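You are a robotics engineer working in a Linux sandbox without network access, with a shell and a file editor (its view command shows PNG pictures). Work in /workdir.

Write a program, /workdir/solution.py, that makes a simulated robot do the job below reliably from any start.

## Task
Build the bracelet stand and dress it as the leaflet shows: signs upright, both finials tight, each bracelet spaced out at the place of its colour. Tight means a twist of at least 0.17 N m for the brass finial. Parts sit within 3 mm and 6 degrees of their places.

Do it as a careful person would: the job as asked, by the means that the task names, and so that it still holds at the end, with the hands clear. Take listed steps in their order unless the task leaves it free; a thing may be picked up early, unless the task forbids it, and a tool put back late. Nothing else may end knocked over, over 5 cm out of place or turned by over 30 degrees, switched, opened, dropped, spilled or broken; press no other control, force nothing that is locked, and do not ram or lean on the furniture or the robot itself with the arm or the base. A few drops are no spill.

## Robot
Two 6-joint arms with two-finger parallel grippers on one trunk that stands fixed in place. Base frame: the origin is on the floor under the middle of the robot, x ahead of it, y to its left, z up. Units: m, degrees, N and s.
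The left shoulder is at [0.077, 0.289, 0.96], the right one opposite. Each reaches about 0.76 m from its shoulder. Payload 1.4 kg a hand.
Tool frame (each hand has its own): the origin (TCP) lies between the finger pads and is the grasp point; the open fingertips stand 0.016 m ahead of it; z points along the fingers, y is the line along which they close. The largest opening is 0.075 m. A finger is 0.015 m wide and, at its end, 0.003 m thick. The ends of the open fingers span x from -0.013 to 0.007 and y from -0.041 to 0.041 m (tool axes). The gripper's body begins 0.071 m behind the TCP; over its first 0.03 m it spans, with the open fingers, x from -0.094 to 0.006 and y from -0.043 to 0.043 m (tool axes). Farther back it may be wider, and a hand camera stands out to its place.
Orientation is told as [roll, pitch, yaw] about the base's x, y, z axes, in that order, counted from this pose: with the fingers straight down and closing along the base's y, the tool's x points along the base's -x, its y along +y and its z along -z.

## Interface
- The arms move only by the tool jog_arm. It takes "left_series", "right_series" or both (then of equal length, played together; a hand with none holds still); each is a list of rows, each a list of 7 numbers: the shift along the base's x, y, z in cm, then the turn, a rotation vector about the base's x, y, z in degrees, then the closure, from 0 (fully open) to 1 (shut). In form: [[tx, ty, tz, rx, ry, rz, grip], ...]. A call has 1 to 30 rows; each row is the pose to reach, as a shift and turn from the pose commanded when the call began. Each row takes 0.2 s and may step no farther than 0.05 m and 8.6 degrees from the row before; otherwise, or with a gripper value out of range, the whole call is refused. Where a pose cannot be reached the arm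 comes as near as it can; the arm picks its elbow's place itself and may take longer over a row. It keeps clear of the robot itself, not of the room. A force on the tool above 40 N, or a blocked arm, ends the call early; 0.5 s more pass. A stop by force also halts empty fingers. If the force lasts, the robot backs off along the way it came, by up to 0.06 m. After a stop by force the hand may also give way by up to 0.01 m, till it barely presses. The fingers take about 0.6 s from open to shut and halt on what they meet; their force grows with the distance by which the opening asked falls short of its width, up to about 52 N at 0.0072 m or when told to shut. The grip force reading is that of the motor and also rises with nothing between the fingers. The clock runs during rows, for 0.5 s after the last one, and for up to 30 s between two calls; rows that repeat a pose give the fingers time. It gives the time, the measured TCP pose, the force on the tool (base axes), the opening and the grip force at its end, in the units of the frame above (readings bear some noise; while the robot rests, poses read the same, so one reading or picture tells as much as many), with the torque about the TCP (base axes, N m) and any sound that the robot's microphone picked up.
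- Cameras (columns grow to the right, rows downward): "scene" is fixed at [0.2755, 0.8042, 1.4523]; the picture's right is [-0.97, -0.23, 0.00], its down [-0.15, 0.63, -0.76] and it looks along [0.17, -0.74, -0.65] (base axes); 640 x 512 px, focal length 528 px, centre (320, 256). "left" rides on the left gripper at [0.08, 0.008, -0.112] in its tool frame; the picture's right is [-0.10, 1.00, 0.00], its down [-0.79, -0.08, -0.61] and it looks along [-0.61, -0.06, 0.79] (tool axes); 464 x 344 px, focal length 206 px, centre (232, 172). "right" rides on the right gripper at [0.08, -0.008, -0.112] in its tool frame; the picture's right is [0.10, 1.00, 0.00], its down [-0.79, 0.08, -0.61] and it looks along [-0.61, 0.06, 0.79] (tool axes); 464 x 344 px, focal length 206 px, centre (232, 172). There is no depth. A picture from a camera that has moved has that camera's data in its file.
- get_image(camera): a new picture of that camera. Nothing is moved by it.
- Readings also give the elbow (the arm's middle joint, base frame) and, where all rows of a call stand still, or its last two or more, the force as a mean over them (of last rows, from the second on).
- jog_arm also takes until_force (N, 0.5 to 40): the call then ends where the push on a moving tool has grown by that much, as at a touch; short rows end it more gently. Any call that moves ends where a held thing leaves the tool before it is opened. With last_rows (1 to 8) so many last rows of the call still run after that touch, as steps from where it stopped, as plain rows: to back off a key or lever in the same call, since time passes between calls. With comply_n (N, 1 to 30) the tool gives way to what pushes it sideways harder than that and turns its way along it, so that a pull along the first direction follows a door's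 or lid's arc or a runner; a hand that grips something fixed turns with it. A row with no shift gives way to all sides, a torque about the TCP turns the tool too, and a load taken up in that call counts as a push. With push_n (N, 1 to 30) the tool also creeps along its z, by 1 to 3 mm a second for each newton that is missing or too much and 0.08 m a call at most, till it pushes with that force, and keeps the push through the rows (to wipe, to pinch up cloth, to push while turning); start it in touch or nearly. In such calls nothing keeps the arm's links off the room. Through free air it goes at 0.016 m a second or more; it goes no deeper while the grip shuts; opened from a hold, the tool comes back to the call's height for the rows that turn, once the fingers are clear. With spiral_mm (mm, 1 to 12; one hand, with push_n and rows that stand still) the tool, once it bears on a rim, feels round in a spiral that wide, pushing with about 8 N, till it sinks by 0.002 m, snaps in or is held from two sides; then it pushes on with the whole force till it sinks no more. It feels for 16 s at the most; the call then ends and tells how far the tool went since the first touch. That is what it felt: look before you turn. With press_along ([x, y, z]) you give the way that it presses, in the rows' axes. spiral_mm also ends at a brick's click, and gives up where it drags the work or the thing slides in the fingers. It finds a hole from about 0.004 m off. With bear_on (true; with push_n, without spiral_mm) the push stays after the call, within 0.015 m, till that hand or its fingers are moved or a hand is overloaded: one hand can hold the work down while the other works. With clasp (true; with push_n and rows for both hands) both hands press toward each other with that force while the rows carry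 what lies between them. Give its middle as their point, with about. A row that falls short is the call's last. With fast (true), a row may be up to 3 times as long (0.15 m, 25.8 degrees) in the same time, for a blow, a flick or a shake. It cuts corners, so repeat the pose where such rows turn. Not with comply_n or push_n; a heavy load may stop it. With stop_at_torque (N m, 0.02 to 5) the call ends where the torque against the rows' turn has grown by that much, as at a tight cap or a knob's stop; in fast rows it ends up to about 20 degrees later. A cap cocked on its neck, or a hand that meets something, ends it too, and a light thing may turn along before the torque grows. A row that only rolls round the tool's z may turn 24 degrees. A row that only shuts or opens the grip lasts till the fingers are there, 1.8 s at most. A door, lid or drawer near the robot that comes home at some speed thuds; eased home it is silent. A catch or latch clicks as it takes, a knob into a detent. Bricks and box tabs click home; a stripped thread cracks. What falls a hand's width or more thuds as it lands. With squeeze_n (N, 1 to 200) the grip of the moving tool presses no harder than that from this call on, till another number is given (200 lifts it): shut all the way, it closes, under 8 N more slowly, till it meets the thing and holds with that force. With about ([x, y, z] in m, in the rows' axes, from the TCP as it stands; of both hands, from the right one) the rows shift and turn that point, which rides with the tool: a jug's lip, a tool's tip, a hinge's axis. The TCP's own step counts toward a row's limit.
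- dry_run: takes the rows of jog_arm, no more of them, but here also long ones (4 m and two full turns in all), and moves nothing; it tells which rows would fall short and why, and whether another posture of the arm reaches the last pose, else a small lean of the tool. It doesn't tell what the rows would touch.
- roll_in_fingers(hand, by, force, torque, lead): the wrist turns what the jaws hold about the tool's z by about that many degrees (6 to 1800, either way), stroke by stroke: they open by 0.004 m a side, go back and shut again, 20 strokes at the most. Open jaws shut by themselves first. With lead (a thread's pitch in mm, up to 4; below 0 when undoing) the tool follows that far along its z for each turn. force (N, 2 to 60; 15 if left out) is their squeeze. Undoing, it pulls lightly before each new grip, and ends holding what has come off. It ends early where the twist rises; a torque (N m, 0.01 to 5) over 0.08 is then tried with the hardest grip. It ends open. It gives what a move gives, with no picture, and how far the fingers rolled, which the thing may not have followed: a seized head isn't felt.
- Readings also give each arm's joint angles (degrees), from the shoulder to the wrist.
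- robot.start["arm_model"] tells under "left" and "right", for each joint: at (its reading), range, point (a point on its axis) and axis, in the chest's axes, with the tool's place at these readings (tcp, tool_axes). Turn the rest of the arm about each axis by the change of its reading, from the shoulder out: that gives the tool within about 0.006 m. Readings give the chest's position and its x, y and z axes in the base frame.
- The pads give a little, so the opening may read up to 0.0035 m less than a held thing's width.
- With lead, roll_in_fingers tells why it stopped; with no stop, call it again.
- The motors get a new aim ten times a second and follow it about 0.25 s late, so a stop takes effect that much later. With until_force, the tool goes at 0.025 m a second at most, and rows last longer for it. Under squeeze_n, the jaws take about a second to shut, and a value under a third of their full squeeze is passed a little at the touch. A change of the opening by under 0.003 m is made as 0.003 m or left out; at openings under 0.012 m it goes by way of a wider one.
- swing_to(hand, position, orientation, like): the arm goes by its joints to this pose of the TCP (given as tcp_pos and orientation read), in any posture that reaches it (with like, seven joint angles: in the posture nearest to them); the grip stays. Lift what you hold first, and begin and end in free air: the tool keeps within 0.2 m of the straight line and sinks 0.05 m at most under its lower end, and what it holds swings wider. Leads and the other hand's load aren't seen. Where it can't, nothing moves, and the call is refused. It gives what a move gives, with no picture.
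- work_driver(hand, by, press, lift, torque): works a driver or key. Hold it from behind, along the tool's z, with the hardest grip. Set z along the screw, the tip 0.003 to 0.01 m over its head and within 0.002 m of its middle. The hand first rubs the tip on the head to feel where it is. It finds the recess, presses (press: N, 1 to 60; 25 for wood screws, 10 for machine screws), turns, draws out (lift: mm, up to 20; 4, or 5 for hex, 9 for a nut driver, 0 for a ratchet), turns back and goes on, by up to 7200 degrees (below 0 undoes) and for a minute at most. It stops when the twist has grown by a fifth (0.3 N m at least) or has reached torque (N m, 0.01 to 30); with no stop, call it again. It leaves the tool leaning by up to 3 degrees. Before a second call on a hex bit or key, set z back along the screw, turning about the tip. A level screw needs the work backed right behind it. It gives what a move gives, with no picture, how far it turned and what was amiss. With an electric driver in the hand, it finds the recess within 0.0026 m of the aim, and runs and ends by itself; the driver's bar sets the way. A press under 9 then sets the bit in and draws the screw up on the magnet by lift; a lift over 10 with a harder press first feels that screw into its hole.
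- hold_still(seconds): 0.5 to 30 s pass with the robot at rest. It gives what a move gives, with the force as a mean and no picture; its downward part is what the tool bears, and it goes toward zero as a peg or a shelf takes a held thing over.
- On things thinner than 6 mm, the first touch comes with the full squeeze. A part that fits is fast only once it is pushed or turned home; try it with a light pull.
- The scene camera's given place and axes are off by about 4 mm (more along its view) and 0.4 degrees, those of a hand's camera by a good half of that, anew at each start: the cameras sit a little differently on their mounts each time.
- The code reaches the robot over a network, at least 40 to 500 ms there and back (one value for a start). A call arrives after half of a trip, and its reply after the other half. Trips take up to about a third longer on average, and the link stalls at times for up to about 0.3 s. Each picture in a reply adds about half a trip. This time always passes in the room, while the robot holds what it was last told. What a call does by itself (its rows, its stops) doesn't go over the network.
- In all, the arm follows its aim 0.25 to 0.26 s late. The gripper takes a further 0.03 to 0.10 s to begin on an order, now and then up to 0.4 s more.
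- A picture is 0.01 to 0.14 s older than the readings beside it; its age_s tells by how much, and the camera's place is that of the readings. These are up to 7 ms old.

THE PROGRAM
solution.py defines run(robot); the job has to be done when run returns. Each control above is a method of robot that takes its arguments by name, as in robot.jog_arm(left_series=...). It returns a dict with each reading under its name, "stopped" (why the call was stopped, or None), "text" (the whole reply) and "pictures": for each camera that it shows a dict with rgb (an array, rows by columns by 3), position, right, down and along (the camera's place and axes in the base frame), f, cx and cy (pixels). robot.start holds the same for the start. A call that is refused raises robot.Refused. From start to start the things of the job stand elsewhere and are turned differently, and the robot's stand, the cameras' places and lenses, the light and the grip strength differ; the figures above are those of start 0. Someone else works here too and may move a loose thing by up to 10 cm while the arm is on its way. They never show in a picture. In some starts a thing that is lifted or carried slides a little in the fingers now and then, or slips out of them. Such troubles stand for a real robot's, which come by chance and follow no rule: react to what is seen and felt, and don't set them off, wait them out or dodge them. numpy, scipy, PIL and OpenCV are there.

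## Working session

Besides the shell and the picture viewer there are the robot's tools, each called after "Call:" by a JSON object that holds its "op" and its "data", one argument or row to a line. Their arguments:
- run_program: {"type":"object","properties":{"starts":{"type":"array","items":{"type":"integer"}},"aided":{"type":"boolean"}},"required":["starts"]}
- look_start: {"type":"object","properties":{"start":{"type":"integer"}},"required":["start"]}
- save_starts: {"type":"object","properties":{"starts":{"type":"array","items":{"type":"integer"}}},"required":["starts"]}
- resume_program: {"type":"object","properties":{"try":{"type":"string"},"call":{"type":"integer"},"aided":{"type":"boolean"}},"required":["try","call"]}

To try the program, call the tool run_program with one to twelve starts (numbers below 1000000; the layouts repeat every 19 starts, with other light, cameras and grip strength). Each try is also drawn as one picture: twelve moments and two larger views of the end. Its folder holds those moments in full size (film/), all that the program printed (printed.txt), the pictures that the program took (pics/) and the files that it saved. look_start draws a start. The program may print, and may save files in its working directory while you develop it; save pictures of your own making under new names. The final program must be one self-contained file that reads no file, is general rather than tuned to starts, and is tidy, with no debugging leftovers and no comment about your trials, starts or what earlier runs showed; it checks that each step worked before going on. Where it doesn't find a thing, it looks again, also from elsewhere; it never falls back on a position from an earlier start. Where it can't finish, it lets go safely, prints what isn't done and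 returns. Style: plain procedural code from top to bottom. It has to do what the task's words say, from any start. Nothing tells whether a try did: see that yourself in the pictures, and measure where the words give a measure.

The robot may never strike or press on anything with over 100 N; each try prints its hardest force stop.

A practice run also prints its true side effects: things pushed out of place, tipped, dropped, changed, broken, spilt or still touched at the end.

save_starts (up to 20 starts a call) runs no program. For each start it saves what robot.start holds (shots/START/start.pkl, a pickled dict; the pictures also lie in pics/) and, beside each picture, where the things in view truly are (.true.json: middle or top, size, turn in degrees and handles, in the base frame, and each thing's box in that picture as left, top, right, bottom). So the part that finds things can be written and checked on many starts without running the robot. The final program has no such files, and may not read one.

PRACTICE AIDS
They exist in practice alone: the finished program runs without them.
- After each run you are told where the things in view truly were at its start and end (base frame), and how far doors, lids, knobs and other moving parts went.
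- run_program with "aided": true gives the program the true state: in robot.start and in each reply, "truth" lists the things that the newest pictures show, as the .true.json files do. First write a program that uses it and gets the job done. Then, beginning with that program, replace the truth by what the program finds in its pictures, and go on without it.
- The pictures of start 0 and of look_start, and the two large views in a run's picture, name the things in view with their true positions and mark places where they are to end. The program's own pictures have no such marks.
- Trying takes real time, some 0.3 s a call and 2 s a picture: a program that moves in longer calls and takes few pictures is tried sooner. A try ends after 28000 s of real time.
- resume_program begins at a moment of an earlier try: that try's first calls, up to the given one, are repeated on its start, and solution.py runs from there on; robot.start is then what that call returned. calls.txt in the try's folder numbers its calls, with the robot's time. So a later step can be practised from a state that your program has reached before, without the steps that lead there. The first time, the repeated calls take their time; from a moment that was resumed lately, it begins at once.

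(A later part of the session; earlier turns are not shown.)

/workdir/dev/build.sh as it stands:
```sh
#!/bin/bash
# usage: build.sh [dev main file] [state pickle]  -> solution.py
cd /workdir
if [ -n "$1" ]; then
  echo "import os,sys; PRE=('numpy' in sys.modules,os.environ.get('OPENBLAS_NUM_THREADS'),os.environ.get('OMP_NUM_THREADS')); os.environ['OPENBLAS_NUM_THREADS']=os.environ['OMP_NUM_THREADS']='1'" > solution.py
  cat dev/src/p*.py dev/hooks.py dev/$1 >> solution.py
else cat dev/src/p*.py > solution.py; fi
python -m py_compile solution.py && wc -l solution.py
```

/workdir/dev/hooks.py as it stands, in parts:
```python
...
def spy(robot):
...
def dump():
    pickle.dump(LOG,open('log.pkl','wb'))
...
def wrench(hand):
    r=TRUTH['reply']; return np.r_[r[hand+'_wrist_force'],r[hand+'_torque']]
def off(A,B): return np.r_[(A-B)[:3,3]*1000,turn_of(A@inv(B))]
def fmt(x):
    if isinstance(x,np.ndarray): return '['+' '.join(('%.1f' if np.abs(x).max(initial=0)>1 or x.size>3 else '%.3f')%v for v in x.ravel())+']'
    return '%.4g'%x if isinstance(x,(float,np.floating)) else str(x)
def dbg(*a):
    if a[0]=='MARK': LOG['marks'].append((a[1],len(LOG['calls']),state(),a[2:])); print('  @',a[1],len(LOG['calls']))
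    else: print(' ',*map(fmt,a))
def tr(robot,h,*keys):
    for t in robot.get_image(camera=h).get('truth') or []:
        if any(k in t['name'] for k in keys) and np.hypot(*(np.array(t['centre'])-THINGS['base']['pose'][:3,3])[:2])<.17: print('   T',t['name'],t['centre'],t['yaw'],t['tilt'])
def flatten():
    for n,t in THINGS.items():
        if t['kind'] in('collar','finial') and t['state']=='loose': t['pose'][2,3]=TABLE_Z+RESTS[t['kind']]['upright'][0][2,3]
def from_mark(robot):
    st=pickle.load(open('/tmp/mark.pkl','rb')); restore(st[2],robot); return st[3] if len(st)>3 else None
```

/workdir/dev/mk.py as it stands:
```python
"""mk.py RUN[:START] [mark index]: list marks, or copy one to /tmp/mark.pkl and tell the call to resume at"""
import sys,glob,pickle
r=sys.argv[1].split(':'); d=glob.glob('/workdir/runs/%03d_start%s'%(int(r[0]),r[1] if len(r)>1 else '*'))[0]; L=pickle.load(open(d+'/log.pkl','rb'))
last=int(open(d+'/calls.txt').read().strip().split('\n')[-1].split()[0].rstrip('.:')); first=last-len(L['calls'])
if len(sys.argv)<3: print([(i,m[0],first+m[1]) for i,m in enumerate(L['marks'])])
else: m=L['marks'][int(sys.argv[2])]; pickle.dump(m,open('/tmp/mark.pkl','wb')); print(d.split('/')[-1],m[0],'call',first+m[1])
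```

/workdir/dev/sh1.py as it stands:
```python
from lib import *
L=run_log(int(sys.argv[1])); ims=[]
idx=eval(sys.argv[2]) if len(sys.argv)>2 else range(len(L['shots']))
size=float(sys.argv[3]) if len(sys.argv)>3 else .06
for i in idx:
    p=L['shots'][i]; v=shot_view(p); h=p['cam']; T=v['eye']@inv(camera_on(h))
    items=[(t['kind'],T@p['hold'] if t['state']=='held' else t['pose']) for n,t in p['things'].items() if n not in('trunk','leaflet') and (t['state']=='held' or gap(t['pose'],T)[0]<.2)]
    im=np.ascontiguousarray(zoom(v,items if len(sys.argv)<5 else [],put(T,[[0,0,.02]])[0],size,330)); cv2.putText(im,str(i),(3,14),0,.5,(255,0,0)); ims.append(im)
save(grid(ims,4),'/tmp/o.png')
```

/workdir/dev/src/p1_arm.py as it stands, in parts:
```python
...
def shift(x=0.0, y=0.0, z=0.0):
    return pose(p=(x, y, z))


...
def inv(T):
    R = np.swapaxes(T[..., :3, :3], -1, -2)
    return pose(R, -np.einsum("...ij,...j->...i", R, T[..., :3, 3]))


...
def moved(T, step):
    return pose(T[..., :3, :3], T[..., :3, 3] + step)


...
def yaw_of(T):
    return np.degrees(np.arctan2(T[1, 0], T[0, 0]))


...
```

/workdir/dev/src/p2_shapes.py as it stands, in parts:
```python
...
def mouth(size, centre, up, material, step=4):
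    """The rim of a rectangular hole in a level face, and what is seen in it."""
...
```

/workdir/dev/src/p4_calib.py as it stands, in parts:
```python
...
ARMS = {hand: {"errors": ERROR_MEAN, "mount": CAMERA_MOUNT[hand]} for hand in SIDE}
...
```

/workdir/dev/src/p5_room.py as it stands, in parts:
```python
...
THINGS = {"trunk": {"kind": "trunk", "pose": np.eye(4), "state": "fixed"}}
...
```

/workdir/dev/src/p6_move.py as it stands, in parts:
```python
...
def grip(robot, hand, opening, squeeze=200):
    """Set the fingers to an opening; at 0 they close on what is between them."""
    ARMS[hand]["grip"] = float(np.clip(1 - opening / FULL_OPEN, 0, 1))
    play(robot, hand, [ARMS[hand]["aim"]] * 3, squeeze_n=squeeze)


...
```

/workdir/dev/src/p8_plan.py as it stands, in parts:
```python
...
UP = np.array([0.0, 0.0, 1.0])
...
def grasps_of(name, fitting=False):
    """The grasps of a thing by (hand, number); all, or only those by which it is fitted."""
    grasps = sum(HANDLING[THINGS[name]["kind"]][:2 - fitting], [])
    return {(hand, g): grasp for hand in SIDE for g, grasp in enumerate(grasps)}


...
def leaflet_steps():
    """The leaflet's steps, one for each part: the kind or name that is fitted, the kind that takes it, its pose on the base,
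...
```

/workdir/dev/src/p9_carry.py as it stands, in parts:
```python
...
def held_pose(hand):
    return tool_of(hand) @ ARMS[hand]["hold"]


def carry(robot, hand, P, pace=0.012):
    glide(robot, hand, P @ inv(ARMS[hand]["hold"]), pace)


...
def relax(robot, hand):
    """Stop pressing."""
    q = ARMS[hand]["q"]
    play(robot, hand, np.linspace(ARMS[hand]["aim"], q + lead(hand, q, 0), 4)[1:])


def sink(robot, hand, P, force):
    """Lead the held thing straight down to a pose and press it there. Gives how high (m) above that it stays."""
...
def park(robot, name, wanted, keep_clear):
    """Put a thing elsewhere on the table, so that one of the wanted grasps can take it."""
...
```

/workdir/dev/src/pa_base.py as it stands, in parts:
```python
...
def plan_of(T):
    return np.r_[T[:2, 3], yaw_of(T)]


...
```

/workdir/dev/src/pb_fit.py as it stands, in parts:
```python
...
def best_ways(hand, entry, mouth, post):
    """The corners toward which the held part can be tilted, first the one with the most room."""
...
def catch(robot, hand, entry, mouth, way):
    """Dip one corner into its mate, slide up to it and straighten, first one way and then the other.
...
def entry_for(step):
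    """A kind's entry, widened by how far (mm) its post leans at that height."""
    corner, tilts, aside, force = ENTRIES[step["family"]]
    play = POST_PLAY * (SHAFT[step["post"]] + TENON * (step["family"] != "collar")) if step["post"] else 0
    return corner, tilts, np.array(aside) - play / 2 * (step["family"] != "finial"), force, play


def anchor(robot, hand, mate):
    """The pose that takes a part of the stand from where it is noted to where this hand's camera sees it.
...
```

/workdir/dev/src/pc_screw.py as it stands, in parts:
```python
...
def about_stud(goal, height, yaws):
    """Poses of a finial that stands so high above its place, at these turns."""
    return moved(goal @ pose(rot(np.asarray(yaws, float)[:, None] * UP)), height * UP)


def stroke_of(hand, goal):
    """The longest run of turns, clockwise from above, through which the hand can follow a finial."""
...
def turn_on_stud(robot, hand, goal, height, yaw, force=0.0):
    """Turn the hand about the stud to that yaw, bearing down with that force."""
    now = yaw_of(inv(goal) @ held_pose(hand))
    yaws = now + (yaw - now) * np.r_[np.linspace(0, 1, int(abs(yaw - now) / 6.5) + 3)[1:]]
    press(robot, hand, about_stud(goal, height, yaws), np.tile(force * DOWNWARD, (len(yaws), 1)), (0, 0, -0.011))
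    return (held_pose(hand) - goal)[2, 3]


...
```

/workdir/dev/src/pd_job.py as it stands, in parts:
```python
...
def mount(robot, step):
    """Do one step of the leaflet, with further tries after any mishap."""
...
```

Call:
{"op": "resume_program", "data": {
  "try": "043_start1",
  "call": 534,
  "aided": true
}}

```text
start 1: the program ran to its end; ended at 1740 s after 132 calls; force stops 0; side effects: bar finial high is still touched; picture: runs/044_start1/film.png
truly, at the start (base frame, m): weighted stand base middle [0.469, -0.025, 0.754], turned 80.0 degrees; short oak post middle [0.505, 0.2, 0.809], turned -90.0 degrees; square brass collar middle [0.582, 0.15, 0.744], turned 129.0 degrees; velvet bar middle [0.401, 0.306, 0.763], turned -90.0 degrees; tall oak post middle [0.505, 0.26, 0.852], turned -90.0 degrees; square brass collar middle [0.563, 0.307, 0.744], turned 179.0 degrees; velvet bar middle [0.39, -0.308, 0.763], turned -90.0 degrees; sign plate middle [0.51, -0.245, 0.773], turned -90.0 degrees; sign plate middle [0.55, -0.245, 0.773], turned -90.0 degrees; sign plate middle [0.47, -0.245, 0.773], turned -90.0 degrees; wide laced bracelet middle [0.276, -0.363, 0.778], turned -103.0 degrees; wide laced bracelet middle [0.251, 0.143, 0.75], turned 166.0 degrees; wide laced bracelet middle [0.297, 0.334, 0.778], turned -87.0 degrees; wide laced bracelet middle [0.285, -0.052, 0.75], turned -156.0 degrees; wide laced bracelet middle [0.299, 0.286, 0.778], turned -87.0 degrees; wide laced bracelet middle [0.264, 0.472, 0.75], turned 96.0 degrees
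truly, at the end (base frame, m): weighted stand base middle [0.363, 0.014, 0.754], turned -88.0 degrees; short oak post middle [0.333, 0.013, 0.809], turned -89.0 degrees; square brass collar middle [0.333, 0.013, 0.772], turned 92.0 degrees; velvet bar middle [0.333, 0.013, 0.84], turned 87.0 degrees; tall oak post middle [0.429, 0.016, 0.852], turned -88.0 degrees; square brass collar middle [0.429, 0.016, 0.772], turned -178.0 degrees; velvet bar middle [0.429, 0.015, 0.925], turned 92.0 degrees; sign plate middle [0.277, 0.011, 0.773], turned -89.0 degrees; sign plate middle [0.279, -0.053, 0.773], turned -88.0 degrees; wide laced bracelet middle [0.276, -0.363, 0.778], turned -103.0 degrees; wide laced bracelet middle [0.25, 0.145, 0.75], turned 108.0 degrees; wide laced bracelet middle [0.297, 0.334, 0.778], turned -87.0 degrees; wide laced bracelet middle [0.299, 0.286, 0.778], turned -87.0 degrees; wide laced bracelet middle [0.264, 0.472, 0.75], turned 96.0 degrees; wide laced bracelet middle [0.251, -0.183, 0.75], turned -106.0 degrees; wide laced bracelet middle [0.266, -0.41, 0.778], turned -103.0 degrees
.0 1
   T velvet bar [0.429, 0.015, 0.925] 92.0 0
grip [-1.4 1.5 1.3 -0.1 0.8 109.8] 0.000  0.024 53.9
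  @ grip 81
turn 85 lag 0.10 [-0.9 1.1 0.6 -0.1 0.7 85.1] -0.070  0.024 54.1
turn 60 lag 0.28 [-0.8 1.6 0.8 0.1 0.4 60.3] 0.080  0.024 53.9
turn 35 lag 0.17 [0.2 1.8 0.7 0.1 0.2 35.2] 0.040  0.024 54.2
turn 10 lag 0.18 [0.7 2.1 0.6 0.3 -0.1 10.2] 0.080  0.024 53.9
turn -15 lag 0.10 [0.9 2.0 0.9 0.2 -0.6 -14.9] 0.090  0.024 53.6
turn -40 lag 0.16 [1.1 1.1 0.9 0.4 -0.9 -39.8] 0.000  0.024 54.1
turn -65 lag 0.38 [1.6 1.6 0.8 0.2 -1.0 -64.6] 0.110  0.024 54.0
turn -90 lag 0.40 [1.7 0.9 0.7 0.5 -1.3 -89.6] 0.060  0.024 54.5
turn -105 lag 0.08 [1.6 -0.0 0.8 0.7 -1.3 -104.9] 0.010  0.024 53.3
pull [0.0 -0.4 4.6 0.4 -1.7 -105.3] 0.010  0.024 54.1
   T velvet bar [0.333, 0.014, 0.84] 87.0 1
   T velvet bar [0.429, 0.015, 0.925] 92.0 0
grip [-0.5 1.9 0.4 -0.0 0.9 109.9] -0.010  0.024 53.8
  @ grip 98
turn 85 lag 0.20 [-1.1 0.6 -0.3 -0.1 0.7 85.2] 0.000  0.024 54.5
turn 60 lag 0.41 [-1.2 1.3 -0.2 -0.0 0.5 60.4] 0.070  0.024 53.5
turn 35 lag 0.21 [-0.1 0.8 0.1 0.1 0.3 35.2] 0.020  0.024 54.2
turn 10 lag 0.35 [0.5 0.5 -0.3 0.3 -0.2 10.3] 0.040  0.024 54.3
turn -15 lag -0.04 [1.0 1.5 0.3 0.2 -0.3 -15.0] 0.070  0.024 54.5
turn -40 lag 0.26 [0.8 1.7 -0.1 0.3 -0.6 -39.7] 0.000  0.024 53.8
turn -65 lag 0.14 [1.0 1.1 -0.1 0.4 -0.9 -64.8] 0.020  0.024 53.6
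turn -90 lag 0.24 [1.3 1.4 -0.1 0.6 -1.1 -89.8] 0.080  0.024 54.5
turn -105 lag 0.15 [1.5 1.1 -0.1 0.6 -1.2 -104.8] 0.040  0.024 54.4
pull [1.3 0.6 5.3 0.5 -1.3 -105.3] -0.040  0.024 54.2
   T velvet bar [0.333, 0.014, 0.84] 87.0 1
   T velvet bar [0.429, 0.015, 0.925] 92.0 0
grip [-0.3 2.1 0.2 -0.0 0.8 109.8] 0.000  0.024 53.6
  @ grip 115
turn 85 lag 0.29 [-0.5 1.7 -0.3 -0.1 0.4 85.3] 0.050  0.024 53.4
turn 60 lag 0.34 [-0.0 0.8 -0.2 0.1 0.3 60.3] 0.070  0.024 54.1
turn 35 lag 0.27 [0.8 1.1 -0.4 0.0 -0.1 35.3] -0.010  0.024 53.8
turn 10 lag 0.25 [1.3 0.4 -0.3 0.4 -0.3 10.3] 0.050  0.024 53.8
turn -15 lag 0.30 [1.2 1.2 -0.0 0.2 -0.6 -14.7] 0.070  0.024 53.8
turn -40 lag 0.29 [1.4 1.1 0.1 0.2 -0.8 -39.7] 0.050  0.024 53.7
turn -65 lag 0.22 [1.6 1.0 0.3 0.1 -1.0 -64.8] 0.030  0.024 54.1
turn -90 lag 0.31 [1.5 0.6 -0.1 0.5 -1.2 -89.7] 0.040  0.024 54.1
turn -105 lag 0.25 [1.1 0.7 -0.2 0.2 -1.4 -104.7] 0.040  0.024 54.0
pull [1.6 0.5 8.4 0.9 -1.3 -105.0] 0.010  0.024 54.1
   T velvet bar [0.332, 0.014, 0.84] 87.0 1
   T velvet bar [0.429, 0.015, 0.925] 92.0 0
grip [-0.9 1.7 0.5 -0.1 1.0 109.7] 0.020  0.0238 54.3
  @ grip 132
```

```bash
cd /workdir; cat runs/044_start1/printed.txt | head -100
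```

```text
[ 110 -105]
turn -25 lag 0.24 [-0.3 0.8 -0.1 0.1 -0.6 -24.8] 0.050  0.0243 54.3
turn -50 lag 0.49 [-0.1 0.7 -0.3 -0.0 -0.7 -49.5] 0.040  0.0243 54.2
turn -75 lag 0.10 [0.1 0.3 -0.1 0.3 -0.8 -74.9] 0.040  0.0243 54.2
turn -100 lag 0.17 [0.8 0.9 -0.3 0.2 -1.1 -99.8] -0.010  0.0243 53.9
turn -105 lag 0.15 [0.8 1.1 -0.2 0.2 -1.2 -104.8] 0.010  0.0243 53.8
pull [1.4 1.0 7.9 0.8 -1.0 -105.0] -0.010  0.0243 53.7
   T velvet bar [0.333, 0.013, 0.84] 90.0 0
   T velvet bar [0.429, 0.015, 0.925] 92.0 0
grip [-0.4 1.6 1.6 -0.1 0.8 110.0] -0.030  0.024 54.4
  @ grip 13
turn 85 lag 0.37 [-0.3 1.0 0.8 -0.2 0.6 85.4] 0.020  0.024 53.9
turn 60 lag 0.38 [0.4 0.4 1.1 -0.0 0.4 60.4] 0.040  0.024 54.0
turn 35 lag 0.21 [0.6 0.9 0.9 0.1 0.3 35.2] 0.010  0.024 53.7
turn 10 lag 0.35 [0.2 0.3 0.9 0.3 -0.3 10.3] 0.060  0.024 53.9
turn -15 lag 0.36 [0.9 0.4 1.3 0.3 -0.5 -14.6] 0.030  0.024 54.2
turn -40 lag 0.29 [1.5 0.4 1.3 0.3 -0.5 -39.7] 0.000  0.024 54.0
turn -65 lag 0.41 [0.5 1.3 1.1 0.3 -1.0 -64.6] 0.080  0.024 54.1
turn -90 lag 0.17 [0.8 1.1 1.1 0.4 -1.0 -89.8] 0.040  0.024 54.5
turn -105 lag 0.15 [0.9 1.0 1.2 0.5 -1.2 -104.8] 0.040  0.024 54.3
pull [1.8 1.0 7.3 0.6 -1.2 -105.1] 0.000  0.024 53.6
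   T velvet bar [0.333, 0.014, 0.84] 86.0 1
   T velvet bar [0.429, 0.015, 0.925] 92.0 0
grip [-0.9 1.3 1.7 -0.2 0.9 110.0] 0.010  0.0238 54.5
  @ grip 30
turn 85 lag 0.33 [-0.0 0.4 1.1 -0.1 0.5 85.3] 0.030  0.0238 54.0
turn 60 lag 0.34 [-0.3 0.5 1.0 0.1 0.3 60.3] 0.030  0.0238 53.8
turn 35 lag 0.37 [0.7 0.9 1.1 0.3 0.1 35.4] 0.050  0.0238 53.9
turn 10 lag 0.38 [0.6 1.5 1.1 0.3 -0.1 10.4] 0.040  0.0238 54.3
turn -15 lag 0.39 [1.5 1.5 1.6 0.3 -0.3 -14.6] 0.070  0.0238 54.1
turn -40 lag 0.23 [0.8 1.3 1.6 0.3 -0.9 -39.8] 0.070  0.0238 54.2
turn -65 lag 0.24 [1.7 0.4 1.4 0.4 -0.9 -64.8] 0.050  0.0238 54.0
turn -90 lag 0.10 [0.9 0.3 1.3 0.8 -1.1 -89.9] 0.070  0.0238 53.6
turn -105 lag 0.31 [0.5 0.6 1.1 0.7 -1.3 -104.7] 0.060  0.0238 54.1
pull [0.7 0.3 6.4 0.7 -1.5 -105.1] 0.000  0.0238 54.4
   T velvet bar [0.333, 0.014, 0.84] 86.0 1
   T velvet bar [0.429, 0.015, 0.925] 92.0 0
grip [0.2 1.1 1.1 -0.0 1.0 109.8] 0.030  0.0238 54.1
  @ grip 47
turn 85 lag 0.33 [-0.4 -0.1 0.4 0.0 0.5 85.3] 0.020  0.0238 54.0
turn 60 lag 0.21 [-0.7 0.7 0.8 0.2 0.5 60.2] 0.040  0.0238 53.4
turn 35 lag 0.34 [-0.8 0.5 0.5 0.4 -0.0 35.3] 0.060  0.0238 54.1
turn 10 lag 0.25 [0.0 0.9 0.7 0.3 -0.2 10.2] 0.020  0.0238 53.8
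turn -15 lag 0.26 [1.5 1.7 0.9 0.4 -0.2 -14.7] 0.060  0.0238 54.3
turn -40 lag 0.06 [0.7 1.6 0.8 0.3 -0.6 -39.9] 0.060  0.0238 54.0
turn -65 lag -0.02 [1.4 0.8 0.8 0.6 -1.0 -65.0] 0.010  0.0238 54.0
turn -90 lag 0.14 [1.7 1.5 0.9 0.6 -1.1 -89.9] 0.050  0.0238 54.3
turn -105 lag 0.05 [2.1 1.1 0.8 0.5 -1.4 -104.9] 0.040  0.0238 54.1
pull [-0.1 -0.5 4.0 -0.0 -1.3 -104.9] 0.020  0.0238 53.9
   T velvet bar [0.333, 0.014, 0.84] 86.0 1
   T velvet bar [0.429, 0.015, 0.925] 92.0 0
grip [0.1 1.3 0.8 -0.1 0.9 109.9] -0.030  0.0238 54.1
  @ grip 64
turn 85 lag 0.31 [0.3 0.7 0.2 -0.1 0.7 85.3] 0.010  0.0238 54.2
turn 60 lag 0.31 [-0.2 -0.1 0.0 0.0 0.2 60.3] 0.070  0.0238 54.3
turn 35 lag 0.28 [0.5 0.8 0.4 0.0 0.2 35.3] 0.060  0.0238 54.5
turn 10 lag 0.11 [0.5 0.5 0.2 0.1 -0.2 10.1] 0.060  0.0238 53.8
turn -15 lag 0.23 [0.8 1.0 0.4 0.1 -0.3 -14.8] 0.040  0.0238 53.9
turn -40 lag 0.22 [1.2 0.5 0.2 0.2 -0.7 -39.8] 0.000  0.0238 54.2
turn -65 lag 0.21 [1.2 0.6 0.3 0.3 -0.8 -64.8] 0.050  0.0238 53.9
turn -90 lag 0.17 [1.0 0.7 0.1 0.4 -0.9 -89.8] -0.030  0.0238 54.2
turn -105 lag 0.12 [1.0 1.5 0.2 0.4 -1.1 -104.9] 0.010  0.0238 54.3
pull [2.3 1.3 7.1 0.6 -1.1 -105.2] -0.030  0.0238 53.9
   T velvet bar [0.333, 0.014, 0.84] 86.0 1
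   T velvet bar [0.429, 0.015, 0.925] 92.0 0
grip [-1.4 1.5 1.3 -0.1 0.8 109.8] 0.000  0.024 53.9
  @ grip 81
turn 85 lag 0.10 [-0.9 1.1 0.6 -0.1 0.7 85.1] -0.070  0.024 54.1
turn 60 lag 0.28 [-0.8 1.6 0.8 0.1 0.4 60.3] 0.080  0.024 53.9
turn 35 lag 0.17 [0.2 1.8 0.7 0.1 0.2 35.2] 0.040  0.024 54.2
turn 10 lag 0.18 [0.7 2.1 0.6 0.3 -0.1 10.2] 0.080  0.024 53.9
turn -15 lag 0.10 [0.9 2.0 0.9 0.2 -0.6 -14.9] 0.090  0.024 53.6
turn -40 lag 0.16 [1.1 1.1 0.9 0.4 -0.9 -39.8] 0.000  0.024 54.1
turn -65 lag 0.38 [1.6 1.6 0.8 0.2 -1.0 -64.6] 0.110  0.024 54.0
turn -90 lag 0.40 [1.7 0.9 0.7 0.5 -1.3 -89.6] 0.060  0.024 54.5
turn -105 lag 0.08 [1.6 -0.0 0.8 0.7 -1.3 -104.9] 0.010  0.024 53.3
pull [0.0 -0.4 4.6 0.4 -1.7 -105.3] 0.010  0.024 54.1
   T velvet bar [0.333, 0.014, 0.84] 87.0 1
   T velvet bar [0.429, 0.015, 0.925] 92.0 0
grip [-0.5 1.9 0.4 -0.0 0.9 109.9] -0.010  0.024 53.8
  @ grip 98
turn 85 lag 0.20 [-1.1 0.6 -0.3 -0.1 0.7 85.2] 0.000  0.024 54.5
turn 60 lag 0.41 [-1.2 1.3 -0.2 -0.0 0.5 60.4] 0.070  0.024 53.5
turn 35 lag 0.21 [-0.1 0.8 0.1 0.1 0.3 35.2] 0.020  0.024 54.2
turn 10 lag 0.35 [0.5 0.5 -0.3 0.3 -0.2 10.3] 0.040  0.024 54.3
turn -15 lag -0.04 [1.0 1.5 0.3 0.2 -0.3 -15.0] 0.070  0.024 54.5
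turn -40 lag 0.26 [0.8 1.7 -0.1 0.3 -0.6 -39.7] 0.000  0.024 53.8
turn -65 lag 0.14 [1.0 1.1 -0.1 0.4 -0.9 -64.8] 0.020  0.024 53.6
turn -90 lag 0.24 [1.3 1.4 -0.1 0.6 -1.1 -89.8] 0.080  0.024 54.5
turn -105 lag 0.15 [1.5 1.1 -0.1 0.6 -1.2 -104.8] 0.040  0.024 54.4
pull [1.3 0.6 5.3 0.5 -1.3 -105.3] -0.040  0.024 54.2
   T velvet bar [0.333, 0.014, 0.84] 87.0 1
   T velvet bar [0.429, 0.015, 0.925] 92.0 0
grip [-0.3 2.1 0.2 -0.0 0.8 109.8] 0.000  0.024 53.6
  @ grip 115
turn 85 lag 0.29 [-0.5 1.7 -0.3 -0.1 0.4 85.3] 0.050  0.024 53.4
turn 60 lag 0.34 [-0.0 0.8 -0.2 0.1 0.3 60.3] 0.070  0.024 54.1
turn 35 lag 0.27 [0.8 1.1 -0.4 0.0 -0.1 35.3] -0.010  0.024 53.8
turn 10 lag 0.25 [1.3 0.4 -0.3 0.4 -0.3 10.3] 0.050  0.024 53.8
turn -15 lag 0.30 [1.2 1.2 -0.0 0.2 -0.6 -14.7] 0.070  0.024 53.8
```

```bash
cd /workdir; tail -28 runs/038_start1/solution.py | cut -c1-260; cd dev;  export OMP_NUM_THREADS=1 OPENBLAS_NUM_THREADS=1; rm /tmp/o.png; python sh1.py 38 "[1,2,3,4,5,6,7,8]" .035 x
```

```text
    else: print(' ',*map(fmt,a))
def tr(robot,h,*keys):
    for t in robot.get_image(camera=h).get('truth') or []:
        if any(k in t['name'] for k in keys) and np.hypot(*(np.array(t['centre'])-THINGS['base']['pose'][:3,3])[:2])<.17: print('   T',t['name'],t['centre'],t['yaw'],t['tilt'])
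def flatten():
    for n,t in THINGS.items():
        if t['kind'] in('collar','finial') and t['state']=='loose': t['pose'][2,3]=TABLE_Z+RESTS[t['kind']]['upright'][0][2,3]
def from_mark(robot):
    st=pickle.load(open('/tmp/mark.pkl','rb')); restore(st[2],robot); return st[3] if len(st)>3 else None
def T_(robot,hand):
    T=robot.get_image(camera=hand).get('truth') or []; return [(t['name'][:9],t['centre'],t['yaw'],t['tilt']) for t in T if 'fin' in t['name'] and t['centre'][2]>.8]
def run(robot):
    robot=spy(robot); hand,P,back=from_mark(robot); step=leaflet_steps()[len(built())-1]; arm=ARMS[hand]
    for n,t in THINGS.items():
        if t['kind']=='bar': t['pose']=moved(t['pose'],.002*UP)
    P=moved(P,.002*UP); mate=min((o for o in built() if THINGS[o]['kind']=='bar'),key=lambda o:gap(THINGS[o]['pose'],P)[0])
    try:
        yaws=np.arange(-180,181,15); poses=np.array([P@spin(z=y) for y in yaws]); q=joints_for(hand,poses@inv(arm['hold']))
        print(dict(zip(yaws,strain(q).round(1)))); print((arm_room(hand,np.nan_to_num(q),.04)*1000).round())
        goal=anchor(robot,hand,mate)@P
        carry(robot,hand,moved(goal,.013*UP),.006); dbg('above',off(held_pose(hand),goal),T_(robot,hand))
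        for f in (1,2,4):
            press(robot,hand,np.array([moved(goal,.008*UP)]*3),np.array([f*DOWNWARD]*3),(0,0,-.011)); dbg('press',f,off(held_pose(hand),goal),wrench(hand),T_(robot,hand))
        for k in range(3):
            press(robot,hand,np.array([moved(goal,.008*UP)@spin(z=-30*k-a) for a in np.linspace(5,30,6)]),np.array([3*DOWNWARD]*6),(0,0,-.011)); dbg('turn',off(held_pose(hand),goal),wrench(hand),TRUTH['reply'].get('sound'),T_(robot,hand))
        H=held_pose(hand); press(robot,hand,np.array([H]*3),np.array([-3*DOWNWARD]*3)); dbg('pull',off(held_pose(hand),goal),wrench(hand),T_(robot,hand))
    except Exception: traceback.print_exc(limit=-2)
    dump()
```

```bash
cd /workdir/dev; cat > ex19.py <<'E'
def run(robot):
    robot=spy(robot); hand,goal=from_mark(robot); arm=ARMS[hand]
    def show(*a):
        print(*a,fmt(off(held_pose(hand),goal)),fmt(wrench(hand)[:3]),'%.3f'%wrench(hand)[5],TRUTH['reply'].get('sound') or '')
    try:
        yaws=stroke_of(hand,goal)
        turn_on_stud(robot,hand,goal,-.001,100,3); show('back')
        for y in (30,-40,-100): turn_on_stud(robot,hand,goal,-.001,y,12); show('hard',y)
        turn_on_stud(robot,hand,goal,-.001,-100,0); carry(robot,hand,about_stud(goal,.005,[-100])[0],.004); show('pull')
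        turn_on_stud(robot,hand,goal,.005,100,0); show('back')
        for top in (.007,.008,.009):
            carry(robot,hand,about_stud(goal,top,[100])[0],.003); show('top')
            for k,y in enumerate((60,20,-20,-60,-100)): turn_on_stud(robot,hand,goal,top-.0015*(k+1),y,0); show('  down')
            turn_on_stud(robot,hand,goal,0,-105,3); show('  press'); dbg('MARK','p',hand,goal)
            if (held_pose(hand)-goal)[2,3]>.003: raise KeyError
            carry(robot,hand,about_stud(goal,.004,[-100])[0],.004); show('pull'); turn_on_stud(robot,hand,goal,.004,100,0); show('back')
    except Exception: traceback.print_exc(limit=-2)
    dump()
E
./build.sh ex19.py
```

```text
2003 solution.py
```

Call:
{"op": "resume_program", "data": {
  "try": "043_start1",
  "call": 534
}}

```text
start 1: the program ran to its end; ended at 1557 s after 38 calls; force stops 0; side effects: bar finial high is still touched; picture: runs/045_start1/film.png
truly, at the start (base frame, m): weighted stand base middle [0.469, -0.025, 0.754], turned 80.0 degrees; short oak post middle [0.505, 0.2, 0.809], turned -90.0 degrees; square brass collar middle [0.582, 0.15, 0.744], turned 129.0 degrees; velvet bar middle [0.401, 0.306, 0.763], turned -90.0 degrees; tall oak post middle [0.505, 0.26, 0.852], turned -90.0 degrees; square brass collar middle [0.563, 0.307, 0.744], turned 179.0 degrees; velvet bar middle [0.39, -0.308, 0.763], turned -90.0 degrees; sign plate middle [0.51, -0.245, 0.773], turned -90.0 degrees; sign plate middle [0.55, -0.245, 0.773], turned -90.0 degrees; sign plate middle [0.47, -0.245, 0.773], turned -90.0 degrees; wide laced bracelet middle [0.276, -0.363, 0.778], turned -103.0 degrees; wide laced bracelet middle [0.251, 0.143, 0.75], turned 166.0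 degrees; wide laced bracelet middle [0.297, 0.334, 0.778], turned -87.0 degrees; wide laced bracelet middle [0.285, -0.052, 0.75], turned -156.0 degrees; wide laced bracelet middle [0.299, 0.286, 0.778], turned -87.0 degrees; wide laced bracelet middle [0.264, 0.472, 0.75], turned 96.0 degrees
truly, at the end (base frame, m): weighted stand base middle [0.363, 0.014, 0.754], turned -88.0 degrees; short oak post middle [0.333, 0.013, 0.809], turned -88.0 degrees; square brass collar middle [0.333, 0.013, 0.772], turned 92.0 degrees; velvet bar middle [0.332, 0.013, 0.84], turned 88.0 degrees; tall oak post middle [0.429, 0.016, 0.852], turned -88.0 degrees; square brass collar middle [0.429, 0.016, 0.772], turned -178.0 degrees; velvet bar middle [0.429, 0.015, 0.925], turned 92.0 degrees; sign plate middle [0.277, 0.011, 0.773], turned -89.0 degrees; sign plate middle [0.279, -0.053, 0.773], turned -88.0 degrees; wide laced bracelet middle [0.276, -0.363, 0.778], turned -103.0 degrees; wide laced bracelet middle [0.25, 0.145, 0.75], turned -26.0 degrees; wide laced bracelet middle [0.297, 0.334, 0.778], turned -87.0 degrees; wide laced bracelet middle [0.299, 0.286, 0.778], turned -87.0 degrees; wide laced bracelet middle [0.264, 0.472, 0.75], turned 96.0 degrees; wide laced bracelet middle [0.251, -0.183, 0.75], turned -106.0 degrees; wide laced bracelet middle [0.266, -0.41, 0.778], turned -103.0 degrees
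back [1.8 1.9 -0.0 -0.1 0.5 99.7] [3.2 2.8 3.1] -0.050 
hard 30 [-0.8 -0.9 -1.9 -0.4 0.1 30.4] [1.1 1.4 11.0] 0.030 
hard -40 [-0.1 0.7 -1.3 -0.7 -0.3 -39.4] [2.4 3.1 11.9] 0.110 
hard -100 [0.9 1.8 -1.6 -0.0 -1.2 -99.2] [1.3 1.4 10.2] 0.080 
pull [1.4 0.4 5.3 -0.0 -1.1 -99.9] [1.7 2.8 -0.2] -0.030 
back [0.5 -0.3 4.7 -0.2 0.9 99.9] [1.2 1.2 -1.0] -0.060 
top [-0.4 0.4 4.6 -0.1 1.0 100.1] [1.9 1.8 -2.1] 0.020 
  down [-0.8 -0.7 4.1 -0.3 1.2 60.3] [4.9 4.4 0.4] 0.030 
  down [-1.2 -0.9 2.3 -0.2 0.4 20.2] [1.0 1.2 -1.0] 0.020 
  down [-1.1 -0.5 1.0 -0.0 -0.1 -19.9] [0.2 0.1 -1.3] 0.010 
  down [-0.2 -0.1 0.3 0.3 -0.6 -59.9] [-2.5 -4.8 -3.4] 0.080 
  down [0.9 0.0 0.2 0.5 -0.8 -99.9] [-1.3 -2.8 -2.0] 0.040 
  press [1.4 0.5 -0.3 0.2 -1.1 -104.7] [0.2 1.3 3.1] 0.060 
  @ p 15
pull [-1.0 -0.2 1.9 -0.2 -1.1 -99.9] [0.0 0.8 -1.7] 0.010 
back [1.4 0.7 2.2 -0.3 1.0 99.7] [2.0 0.9 -1.8] -0.020 
top [-0.2 0.6 6.6 -0.2 0.9 100.1] [-1.6 -2.3 -2.1] -0.040 
  down [-0.8 0.2 4.6 -0.1 1.2 60.2] [3.0 2.2 -0.5] -0.050 
  down [-1.8 -0.2 3.1 -0.4 0.7 20.0] [2.9 1.9 0.4] 0.040 
  down [-0.1 -0.6 2.7 -0.2 -0.1 -20.1] [-2.0 -2.4 -2.0] 0.040 
  down [-0.3 -1.0 0.7 0.1 -0.5 -59.9] [-2.6 -4.1 -1.7] 0.010 
  down [1.0 -1.7 0.5 0.3 -1.2 -99.9] [-3.5 -4.9 -2.6] -0.010 
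  press [0.7 -0.0 -0.2 0.3 -1.1 -104.7] [-3.7 -3.7 1.0] 0.020 
  @ p 25
pull [-0.6 -0.3 0.4 -0.2 -0.9 -100.1] [1.7 0.1 -0.3] 0.000 
back [0.1 -0.0 3.8 -0.2 1.1 100.0] [1.000 1.000 -0.700] -0.040 
top [0.2 0.6 9.0 -0.3 1.0 99.9] [2.6 2.9 -0.5] -0.010 
  down [-0.3 -1.5 5.7 -0.2 0.8 60.1] [-0.200 0.300 -0.700] 0.030 
  down [-0.3 -1.4 3.8 -0.2 0.4 20.2] [-0.6 -0.7 -1.2] 0.050 
  down [-0.0 -1.1 3.9 -0.3 -0.1 -20.0] [0.9 1.5 -0.8] 0.000 
  down [0.5 -0.7 2.0 -0.1 -0.9 -59.9] [-1.2 -3.0 -1.8] 0.010 
  down [-0.3 -0.2 1.4 0.2 -0.9 -99.7] [-0.1 -1.8 -1.8] 0.050 
  press [0.8 -0.2 -0.3 0.3 -1.1 -104.8] [-1.5 -1.2 1.4] -0.030 
  @ p 35
pull [-0.8 -1.5 1.3 -0.4 -1.2 -100.0] [0.6 0.6 -2.2] -0.020 
back [-0.0 0.7 2.8 -0.1 0.9 99.7] [-1.3 -0.6 -1.7] -0.030
```

```bash
cd /workdir/dev; python mk.py 37 -1; cat > ex19.py <<'E'
def screw_on(robot,hand,P,step,mate):
    arm=ARMS[hand]
    def show(*a):
        print(*a,fmt(off(held_pose(hand),goal)),fmt(wrench(hand)[:3]),'%.3f'%wrench(hand)[5],TRUTH['reply'].get('sound') or '')
    entry,hover=entry_for(step),held_pose(hand)
    for attempt in range(6):
        goal=anchor(robot,hand,mate)@P; mouth=goal@shift(z=step['depth']); ways=best_ways(hand,entry,mouth,step['post']); way=ways[attempt%len(ways)]
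        carry(robot,hand,mouth@shift(z=.004),.008)
        d=catch(robot,hand,entry,mouth,way); z=sink(robot,hand,goal,3) if d>.001 else 1
        print('RESULT',way,'%.1f %.1f'%(d*1000,z*1000),TRUTH['reply'].get('sound')); dbg('MARK','in',hand,goal)
        if z<.009: break
        relax(robot,hand)
        carry(robot,hand,moved(held_pose(hand),(mouth-held_pose(hand))[2,3]*UP+.008*UP),.006); dbg('out',off(held_pose(hand),goal))
        carry(robot,hand,hover)
    yaws=stroke_of(hand,goal); print(yaws[[0,-1]]); y=0
    for k in range(2):
        while y>yaws[-1]:
            y=max(y-30,yaws[-1]); z=turn_on_stud(robot,hand,goal,z-.001,y,3); lag=yaw_of(inv(goal)@held_pose(hand))-y; show('turn',y,'lag %.2f'%lag)
            if lag>1.2: dbg('MARK','tight',hand,goal); raise KeyError
        turn_on_stud(robot,hand,goal,z+.003,y,-2); show('pull'); turn_on_stud(robot,hand,goal,z-.001,y,3)
        relax(robot,hand); grip(robot,hand,.038); y=yaws[0]; turn_on_stud(robot,hand,goal,z,y); grip(robot,hand,0); show('grip'); dbg('MARK','grip',hand,goal)
    raise KeyError
def run(robot):
    robot=spy(robot); hand,P,back=from_mark(robot)
    for n,t in THINGS.items():
        if t['kind']=='bar': t['pose']=moved(t['pose'],.002*UP)
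    try: mount(robot,leaflet_steps()[10])
    except Exception: traceback.print_exc(limit=-2)
    dump()
E
./build.sh ex19.py
```

```text
037_start1 hover finial call 525
2014 solution.py
```

Call:
{"op": "resume_program", "data": {
  "try": "037_start1",
  "call": 525
}}

```text
start 1: the program ran to its end; ended at 1481 s after 27 calls; force stops 0; side effects: bar finial high is still touched; picture: runs/046_start1/film.png
truly, at the start (base frame, m): weighted stand base middle [0.469, -0.025, 0.754], turned 80.0 degrees; short oak post middle [0.505, 0.2, 0.809], turned -90.0 degrees; square brass collar middle [0.582, 0.15, 0.744], turned 129.0 degrees; velvet bar middle [0.401, 0.306, 0.763], turned -90.0 degrees; tall oak post middle [0.505, 0.26, 0.852], turned -90.0 degrees; square brass collar middle [0.563, 0.307, 0.744], turned 179.0 degrees; velvet bar middle [0.39, -0.308, 0.763], turned -90.0 degrees; sign plate middle [0.51, -0.245, 0.773], turned -90.0 degrees; sign plate middle [0.55, -0.245, 0.773], turned -90.0 degrees; sign plate middle [0.47, -0.245, 0.773], turned -90.0 degrees; wide laced bracelet middle [0.276, -0.363, 0.778], turned -103.0 degrees; wide laced bracelet middle [0.251, 0.143, 0.75], turned 166.0 degrees; wide laced bracelet middle [0.297, 0.334, 0.778], turned -87.0 degrees; wide laced bracelet middle [0.285, -0.052, 0.75], turned -156.0 degrees; wide laced bracelet middle [0.299, 0.286, 0.778], turned -87.0 degrees; wide laced bracelet middle [0.264, 0.472, 0.75], turned 96.0 degrees
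truly, at the end (base frame, m): weighted stand base middle [0.363, 0.014, 0.754], turned -88.0 degrees; short oak post middle [0.333, 0.013, 0.809], turned -88.0 degrees; square brass collar middle [0.333, 0.013, 0.772], turned 92.0 degrees; velvet bar middle [0.333, 0.013, 0.84], turned 92.0 degrees; tall oak post middle [0.429, 0.016, 0.852], turned -90.0 degrees; square brass collar middle [0.429, 0.016, 0.772], turned -179.0 degrees; velvet bar middle [0.429, 0.016, 0.925], turned 90.0 degrees; sign plate middle [0.275, 0.075, 0.773], turned -89.0 degrees; sign plate middle [0.277, 0.011, 0.773], turned -89.0 degrees; sign plate middle [0.279, -0.053, 0.773], turned -88.0 degrees; wide laced bracelet middle [0.276, -0.363, 0.778], turned -103.0 degrees; wide laced bracelet middle [0.25, 0.145, 0.75], turned -26.0 degrees; wide laced bracelet middle [0.297, 0.334, 0.778], turned -87.0 degrees; wide laced bracelet middle [0.356, -0.523, 0.774], turned -158.0 degrees; wide laced bracelet middle [0.299, 0.286, 0.778], turned -87.0 degrees; wide laced bracelet middle [0.264, 0.472, 0.75], turned 96.0 degrees
  @ hover finial 1
  hold [0.0 -0.0 -0.4 -0.0 0.1 0.0] 0.5474 0.5023 0.0243
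  base [0.8 -0.1 0.1 -0.0 0.0 -0.1] 0.7879
  mate [0.4 -0.9 0.0 -0.5 0.1 0.1] 0.743
  ways [inf inf 1.3 1.4]
  catch [-1.000 1.000] [-3.9 3.4 -0.5]
     .. [-3.3 2.1 -2.4] [-10.9 -10.8 -0.2]
     .. [7.9 -7.9 -1.7] [-11.0 -10.9 0.3]
     .. [10.7 -10.7 -2.1] [-11.3 -0.6 -0.1]
     .. [5.1 -5.8 -4.7] [-0.574 -0.735 -0.451]
  sunk [3.7 -1.0 5.5 0.4 -1.0 -0.3]
RESULT [-1  1  0] 4.7 5.5 None
  @ in 9
[ 40 -55]
turn -30 lag 0.24 [1.7 0.1 5.7 -0.2 -0.9 -29.8] [6.2 5.2 4.6] 0.070 
turn -55 lag 0.38 [1.2 -0.2 5.7 -0.4 -1.1 -54.6] [7.2 7.2 6.2] 0.060 
pull [1.6 -0.4 7.6 -0.4 -0.8 -55.1] [-3.1 -3.3 -5.5] 0.030 
grip [-0.1 0.1 8.4 0.2 -0.1 39.8] [7.2 4.9 5.1] -0.040 
  @ grip 17
turn 10 lag 0.26 [-0.6 -0.5 7.7 -0.0 -0.2 10.3] [1.4 0.3 1.9] 0.000 
turn -20 lag 0.33 [-0.0 0.4 7.9 -0.2 -0.2 -19.7] [9.0 6.9 7.2] 0.040 
turn -50 lag 0.13 [-0.6 0.7 8.0 0.1 -0.2 -49.9] [0.0 -1.2 1.4] 0.030 
turn -55 lag 0.00 [-0.3 0.7 8.1 -0.0 -0.3 -55.0] [7.3 6.3 5.4] 0.070 
pull [-0.2 1.1 10.4 -0.0 -0.3 -54.9] [4.4 4.4 -0.3] 0.030 
grip [0.4 1.5 10.5 0.3 0.0 39.9] [11.1 6.9 7.6] 0.000 
  @ grip 27
Traceback (most recent call last):
  File "solution.py", line 1912, in deliver
    if not {"bracelet": thread, "finial": screw_on}.get(step["family"], insert)(robot, hand, P, step, mate):
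           ~~~~~~~~~~~~~~~~~~~~~~~~~~~~~~~~~~~~~~~~~~~~~~~~~~~~~~~~~~~~~~~~~~~~^^^^^^^^^^^^^^^^^^^^^^^^^^^^
  File "solution.py", line 2007, in screw_on
    raise KeyError
KeyError
```

```bash
cd /workdir; cat runs/046_start1/printed.txt | head -30
```

```text
  @ hover finial 1
  hold [0.0 -0.0 -0.4 -0.0 0.1 0.0] 0.5474 0.5023 0.0243
  base [0.8 -0.1 0.1 -0.0 0.0 -0.1] 0.7879
  mate [0.4 -0.9 0.0 -0.5 0.1 0.1] 0.743
  ways [inf inf 1.3 1.4]
  catch [-1.000 1.000] [-3.9 3.4 -0.5]
     .. [-3.3 2.1 -2.4] [-10.9 -10.8 -0.2]
     .. [7.9 -7.9 -1.7] [-11.0 -10.9 0.3]
     .. [10.7 -10.7 -2.1] [-11.3 -0.6 -0.1]
     .. [5.1 -5.8 -4.7] [-0.574 -0.735 -0.451]
  sunk [3.7 -1.0 5.5 0.4 -1.0 -0.3]
RESULT [-1  1  0] 4.7 5.5 None
  @ in 9
[ 40 -55]
turn -30 lag 0.24 [1.7 0.1 5.7 -0.2 -0.9 -29.8] [6.2 5.2 4.6] 0.070 
turn -55 lag 0.38 [1.2 -0.2 5.7 -0.4 -1.1 -54.6] [7.2 7.2 6.2] 0.060 
pull [1.6 -0.4 7.6 -0.4 -0.8 -55.1] [-3.1 -3.3 -5.5] 0.030 
grip [-0.1 0.1 8.4 0.2 -0.1 39.8] [7.2 4.9 5.1] -0.040 
  @ grip 17
turn 10 lag 0.26 [-0.6 -0.5 7.7 -0.0 -0.2 10.3] [1.4 0.3 1.9] 0.000 
turn -20 lag 0.33 [-0.0 0.4 7.9 -0.2 -0.2 -19.7] [9.0 6.9 7.2] 0.040 
turn -50 lag 0.13 [-0.6 0.7 8.0 0.1 -0.2 -49.9] [0.0 -1.2 1.4] 0.030 
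turn -55 lag 0.00 [-0.3 0.7 8.1 -0.0 -0.3 -55.0] [7.3 6.3 5.4] 0.070 
pull [-0.2 1.1 10.4 -0.0 -0.3 -54.9] [4.4 4.4 -0.3] 0.030 
grip [0.4 1.5 10.5 0.3 0.0 39.9] [11.1 6.9 7.6] 0.000 
  @ grip 27
Traceback (most recent call last):
  File "solution.py", line 1912, in deliver
    if not {"bracelet": thread, "finial": screw_on}.get(step["family"], insert)(robot, hand, P, step, mate):
           ~~~~~~~~~~~~~~~~~~~~~~~~~~~~~~~~~~~~~~~~~~~~~~~~~~~~~~~~~~~~~~~~~~~~^^^^^^^^^^^^^^^^^^^^^^^^^^^^
```

```bash
cd /workdir/dev; cat > ex19.py <<'E'
N=[0]
def screw_on(robot,hand,P,step,mate):
    arm=ARMS[hand]; entry,hover=entry_for(step),held_pose(hand); print('PAIR',arm['held'],step['post'])
    for attempt in range(4):
        goal=anchor(robot,hand,mate)@P; mouth=goal@shift(z=step['depth']); ways=best_ways(hand,entry,mouth,step['post']); way=ways[attempt%len(ways)]
        carry(robot,hand,mouth@shift(z=.004),.008)
        d=catch(robot,hand,entry,mouth,way); z=sink(robot,hand,goal,3) if d>.001 else 1
        print('RESULT',way,'%.1f %.1f'%(d*1000,z*1000),TRUTH['reply'].get('sound')); dbg('MARK','in',hand,goal)
        relax(robot,hand)
        carry(robot,hand,moved(held_pose(hand),(mouth-held_pose(hand))[2,3]*UP+.006*UP),.006); print('RESULT out',fmt(off(held_pose(hand),goal)),fmt(wrench(hand))); tr(robot,hand,'velvet')
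        carry(robot,hand,hover)
    raise KeyError
def run(robot):
    robot=spy(robot); hand,P,back=from_mark(robot)
    for n,t in THINGS.items():
        if t['kind']=='bar': t['pose']=moved(t['pose'],.002*UP)
    try:
        try: mount(robot,leaflet_steps()[10])
        except KeyError: pass
        park(robot,'finial 2',{k:(0,None,None,g) for k,g in grasps_of('finial 2',True).items()},[plan_of(THINGS['base']['pose'])]); THINGS['finial 2']['state']='aside'
        flatten()
        for i in (9,10):
            try: mount(robot,leaflet_steps()[i])
            except KeyError: pass
    except Exception: traceback.print_exc(limit=-2)
    dump()
E
./build.sh ex19.py
```

```text
2011 solution.py
```

Call:
{"op": "resume_program", "data": {
  "try": "037_start1",
  "call": 525,
  "aided": true
}}

```text
start 1: the program ran to its end; ended at 1536 s after 52 calls; force stops 0; side effects: none; picture: runs/047_start1/film.png
truly, at the start (base frame, m): weighted stand base middle [0.469, -0.025, 0.754], turned 80.0 degrees; short oak post middle [0.505, 0.2, 0.809], turned -90.0 degrees; square brass collar middle [0.582, 0.15, 0.744], turned 129.0 degrees; velvet bar middle [0.401, 0.306, 0.763], turned -90.0 degrees; tall oak post middle [0.505, 0.26, 0.852], turned -90.0 degrees; square brass collar middle [0.563, 0.307, 0.744], turned 179.0 degrees; velvet bar middle [0.39, -0.308, 0.763], turned -90.0 degrees; sign plate middle [0.51, -0.245, 0.773], turned -90.0 degrees; sign plate middle [0.55, -0.245, 0.773], turned -90.0 degrees; sign plate middle [0.47, -0.245, 0.773], turned -90.0 degrees; wide laced bracelet middle [0.276, -0.363, 0.778], turned -103.0 degrees; wide laced bracelet middle [0.251, 0.143, 0.75], turned 166.0 degrees; wide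 laced bracelet middle [0.297, 0.334, 0.778], turned -87.0 degrees; wide laced bracelet middle [0.285, -0.052, 0.75], turned -156.0 degrees; wide laced bracelet middle [0.299, 0.286, 0.778], turned -87.0 degrees; wide laced bracelet middle [0.264, 0.472, 0.75], turned 96.0 degrees
truly, at the end (base frame, m): weighted stand base middle [0.538, -0.255, 0.843], turned 137.0 degrees; short oak post middle [0.494, -0.302, 0.831], turned 137.0 degrees; square brass collar middle [0.493, -0.303, 0.828], turned -43.0 degrees; velvet bar middle [0.477, -0.32, 0.812], turned -43.0 degrees; tall oak post middle [0.486, -0.302, 0.772], turned 134.0 degrees; velvet bar middle [0.434, -0.354, 0.765], turned -46.0 degrees; sign plate middle [0.56, -0.41, 0.742], turned -162.0 degrees; sign plate middle [0.407, -0.434, 0.742], turned 118.0 degrees; sign plate middle [0.35, -0.361, 0.742], turned -172.0 degrees; wide laced bracelet middle [0.276, -0.363, 0.778], turned -103.0 degrees; wide laced bracelet middle [0.25, 0.145, 0.75], turned -72.0 degrees; wide laced bracelet middle [0.297, 0.334, 0.778], turned -87.0 degrees; wide laced bracelet middle [0.356, -0.523, 0.774], turned -158.0 degrees; wide laced bracelet middle [0.299, 0.286, 0.778], turned -87.0 degrees; wide laced bracelet middle [0.264, 0.472, 0.75], turned 96.0 degrees; wide laced bracelet middle [0.251, -0.183, 0.75], turned -106.0 degrees
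@ in 9
RESULT out [4.1 0.4 9.6 0.2 -0.8 -0.3] [-4.4 -4.0 -7.5 0.1 -0.1 -0.0]
   T velvet bar [0.333, 0.013, 0.84] 92.0 0
   T velvet bar [0.432, 0.016, 0.927] 92.0 1
  hold [0.1 -0.0 0.1 -0.0 0.0 0.0] 0.5529 0.5416 0.0243
  base [-0.5 0.6 0.1 0.0 0.0 0.0] 0.8788
  mate [-0.2 0.3 0.0 0.0 0.0 0.0] 0.2087
  ways [inf inf 1.3 1.3]
  catch [-1.000 -1.000] [-2.0 -14.8 -3.5]
     .. [-0.2 -14.8 -4.1] [7.2 -11.1 -0.9]
     .. [9.7 -8.4 -3.9] [6.5 -11.5 -0.3]
     .. [14.5 -5.1 -3.9] [6.6 -1.2 0.8]
     .. [5.9 4.8 -5.0] [0.067 -0.925 0.437]
  sunk [0.4 2.9 5.1 0.8 -0.8 0.3]
RESULT [-1 -1  0] 5.0 5.1 None
  @ in 21
RESULT out [0.4 4.7 9.3 0.6 -0.6 0.4] [1.0 -0.3 -2.4 0.1 -0.1 -0.0]
   T velvet bar [0.333, 0.014, 0.84] 92.0 0
   T velvet bar [0.428, 0.02, 0.928] 92.0 1
  hold [0.4 -0.0 -0.1 0.0 -0.3 -0.0] 0.5631 0.508 0.024
  base [0.7 -0.4 -0.0 -0.0 0.0 -0.0] 0.8788
  mate [0.8 -0.3 -0.0 -0.1 0.0 -0.0] 0.1858
  ways [inf inf 1.3 1.4]
  catch [-1.000 1.000] [-1.1 13.6 -3.6]
     .. [-0.1 13.5 -4.2] [-7.5 -11.6 1.0]
     .. [8.4 7.6 -4.4] [-6.5 -11.5 0.6]
     .. [13.7 4.7 -4.1] [-6.7 -1.0 -0.4]
     .. [4.5 -3.4 -5.0] [-0.556 -0.501 -0.346]
  sunk [3.3 -0.2 4.8 0.5 -1.1 -0.2]
RESULT [-1  1  0] 5.0 4.8 None
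  @ in 33
RESULT out [3.3 1.2 10.1 0.1 -0.8 -0.1] [-7.0 -5.9 -7.7 0.1 -0.1 0.0]
   T velvet bar [0.333, 0.013, 0.84] 92.0 0
   T velvet bar [0.431, 0.016, 0.929] 92.0 1
  hold [0.4 -0.0 -0.3 -0.0 -0.4 0.0] 0.5134 0.4792 0.024
  base [-0.0 0.4 0.1 0.0 0.0 -0.0] 0.8485
  mate [0.5 0.3 0.2 0.0 0.1 0.1] 0.2399
  ways [inf inf 1.3 1.4]
  catch [-1.000 -1.000] [-0.1 -15.3 -3.7]
     .. [0.1 -14.4 -4.6] [7.2 -11.3 -0.6]
     .. [9.3 -9.2 -4.2] [6.2 -11.1 -1.0]
     .. [15.2 -5.0 -4.4] [6.3 -1.2 0.9]
     .. [5.9 3.1 -5.7] [-0.022 -0.744 0.444]
  sunk [1.8 2.6 4.3 0.9 -0.7 0.2]
RESULT [-1 -1  0] 5.7 4.3 None
  @ in 45
RESULT out [2.4 4.1 9.9 0.9 -0.5 0.2] [-1.5 -2.3 -4.7 0.1 -0.1 0.0]
   T velvet bar [0.333, 0.014, 0.84] 92.0 0
   T velvet bar [0.429, 0.019, 0.929] 91.0 1
  park finial 2 right 0 upright [0.401 -0.425]
Traceback (most recent call last):
  File "solution.py", line 1054, in follow
    return play(robot, hand, np.vstack([aims, aims[-1], aims[-1], aims[-1] - lead(hand, path[-1], way) + lead(hand, path[-1], 0)]))
  File "solution.py", line 1029, in play
    raise RuntimeError(f"the {hand} arm was stopped: {trouble}")
RuntimeError: the right arm was stopped: stopped in row 12 (right hand): the held thing left the tool; the commanded pose is now the measured one
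```

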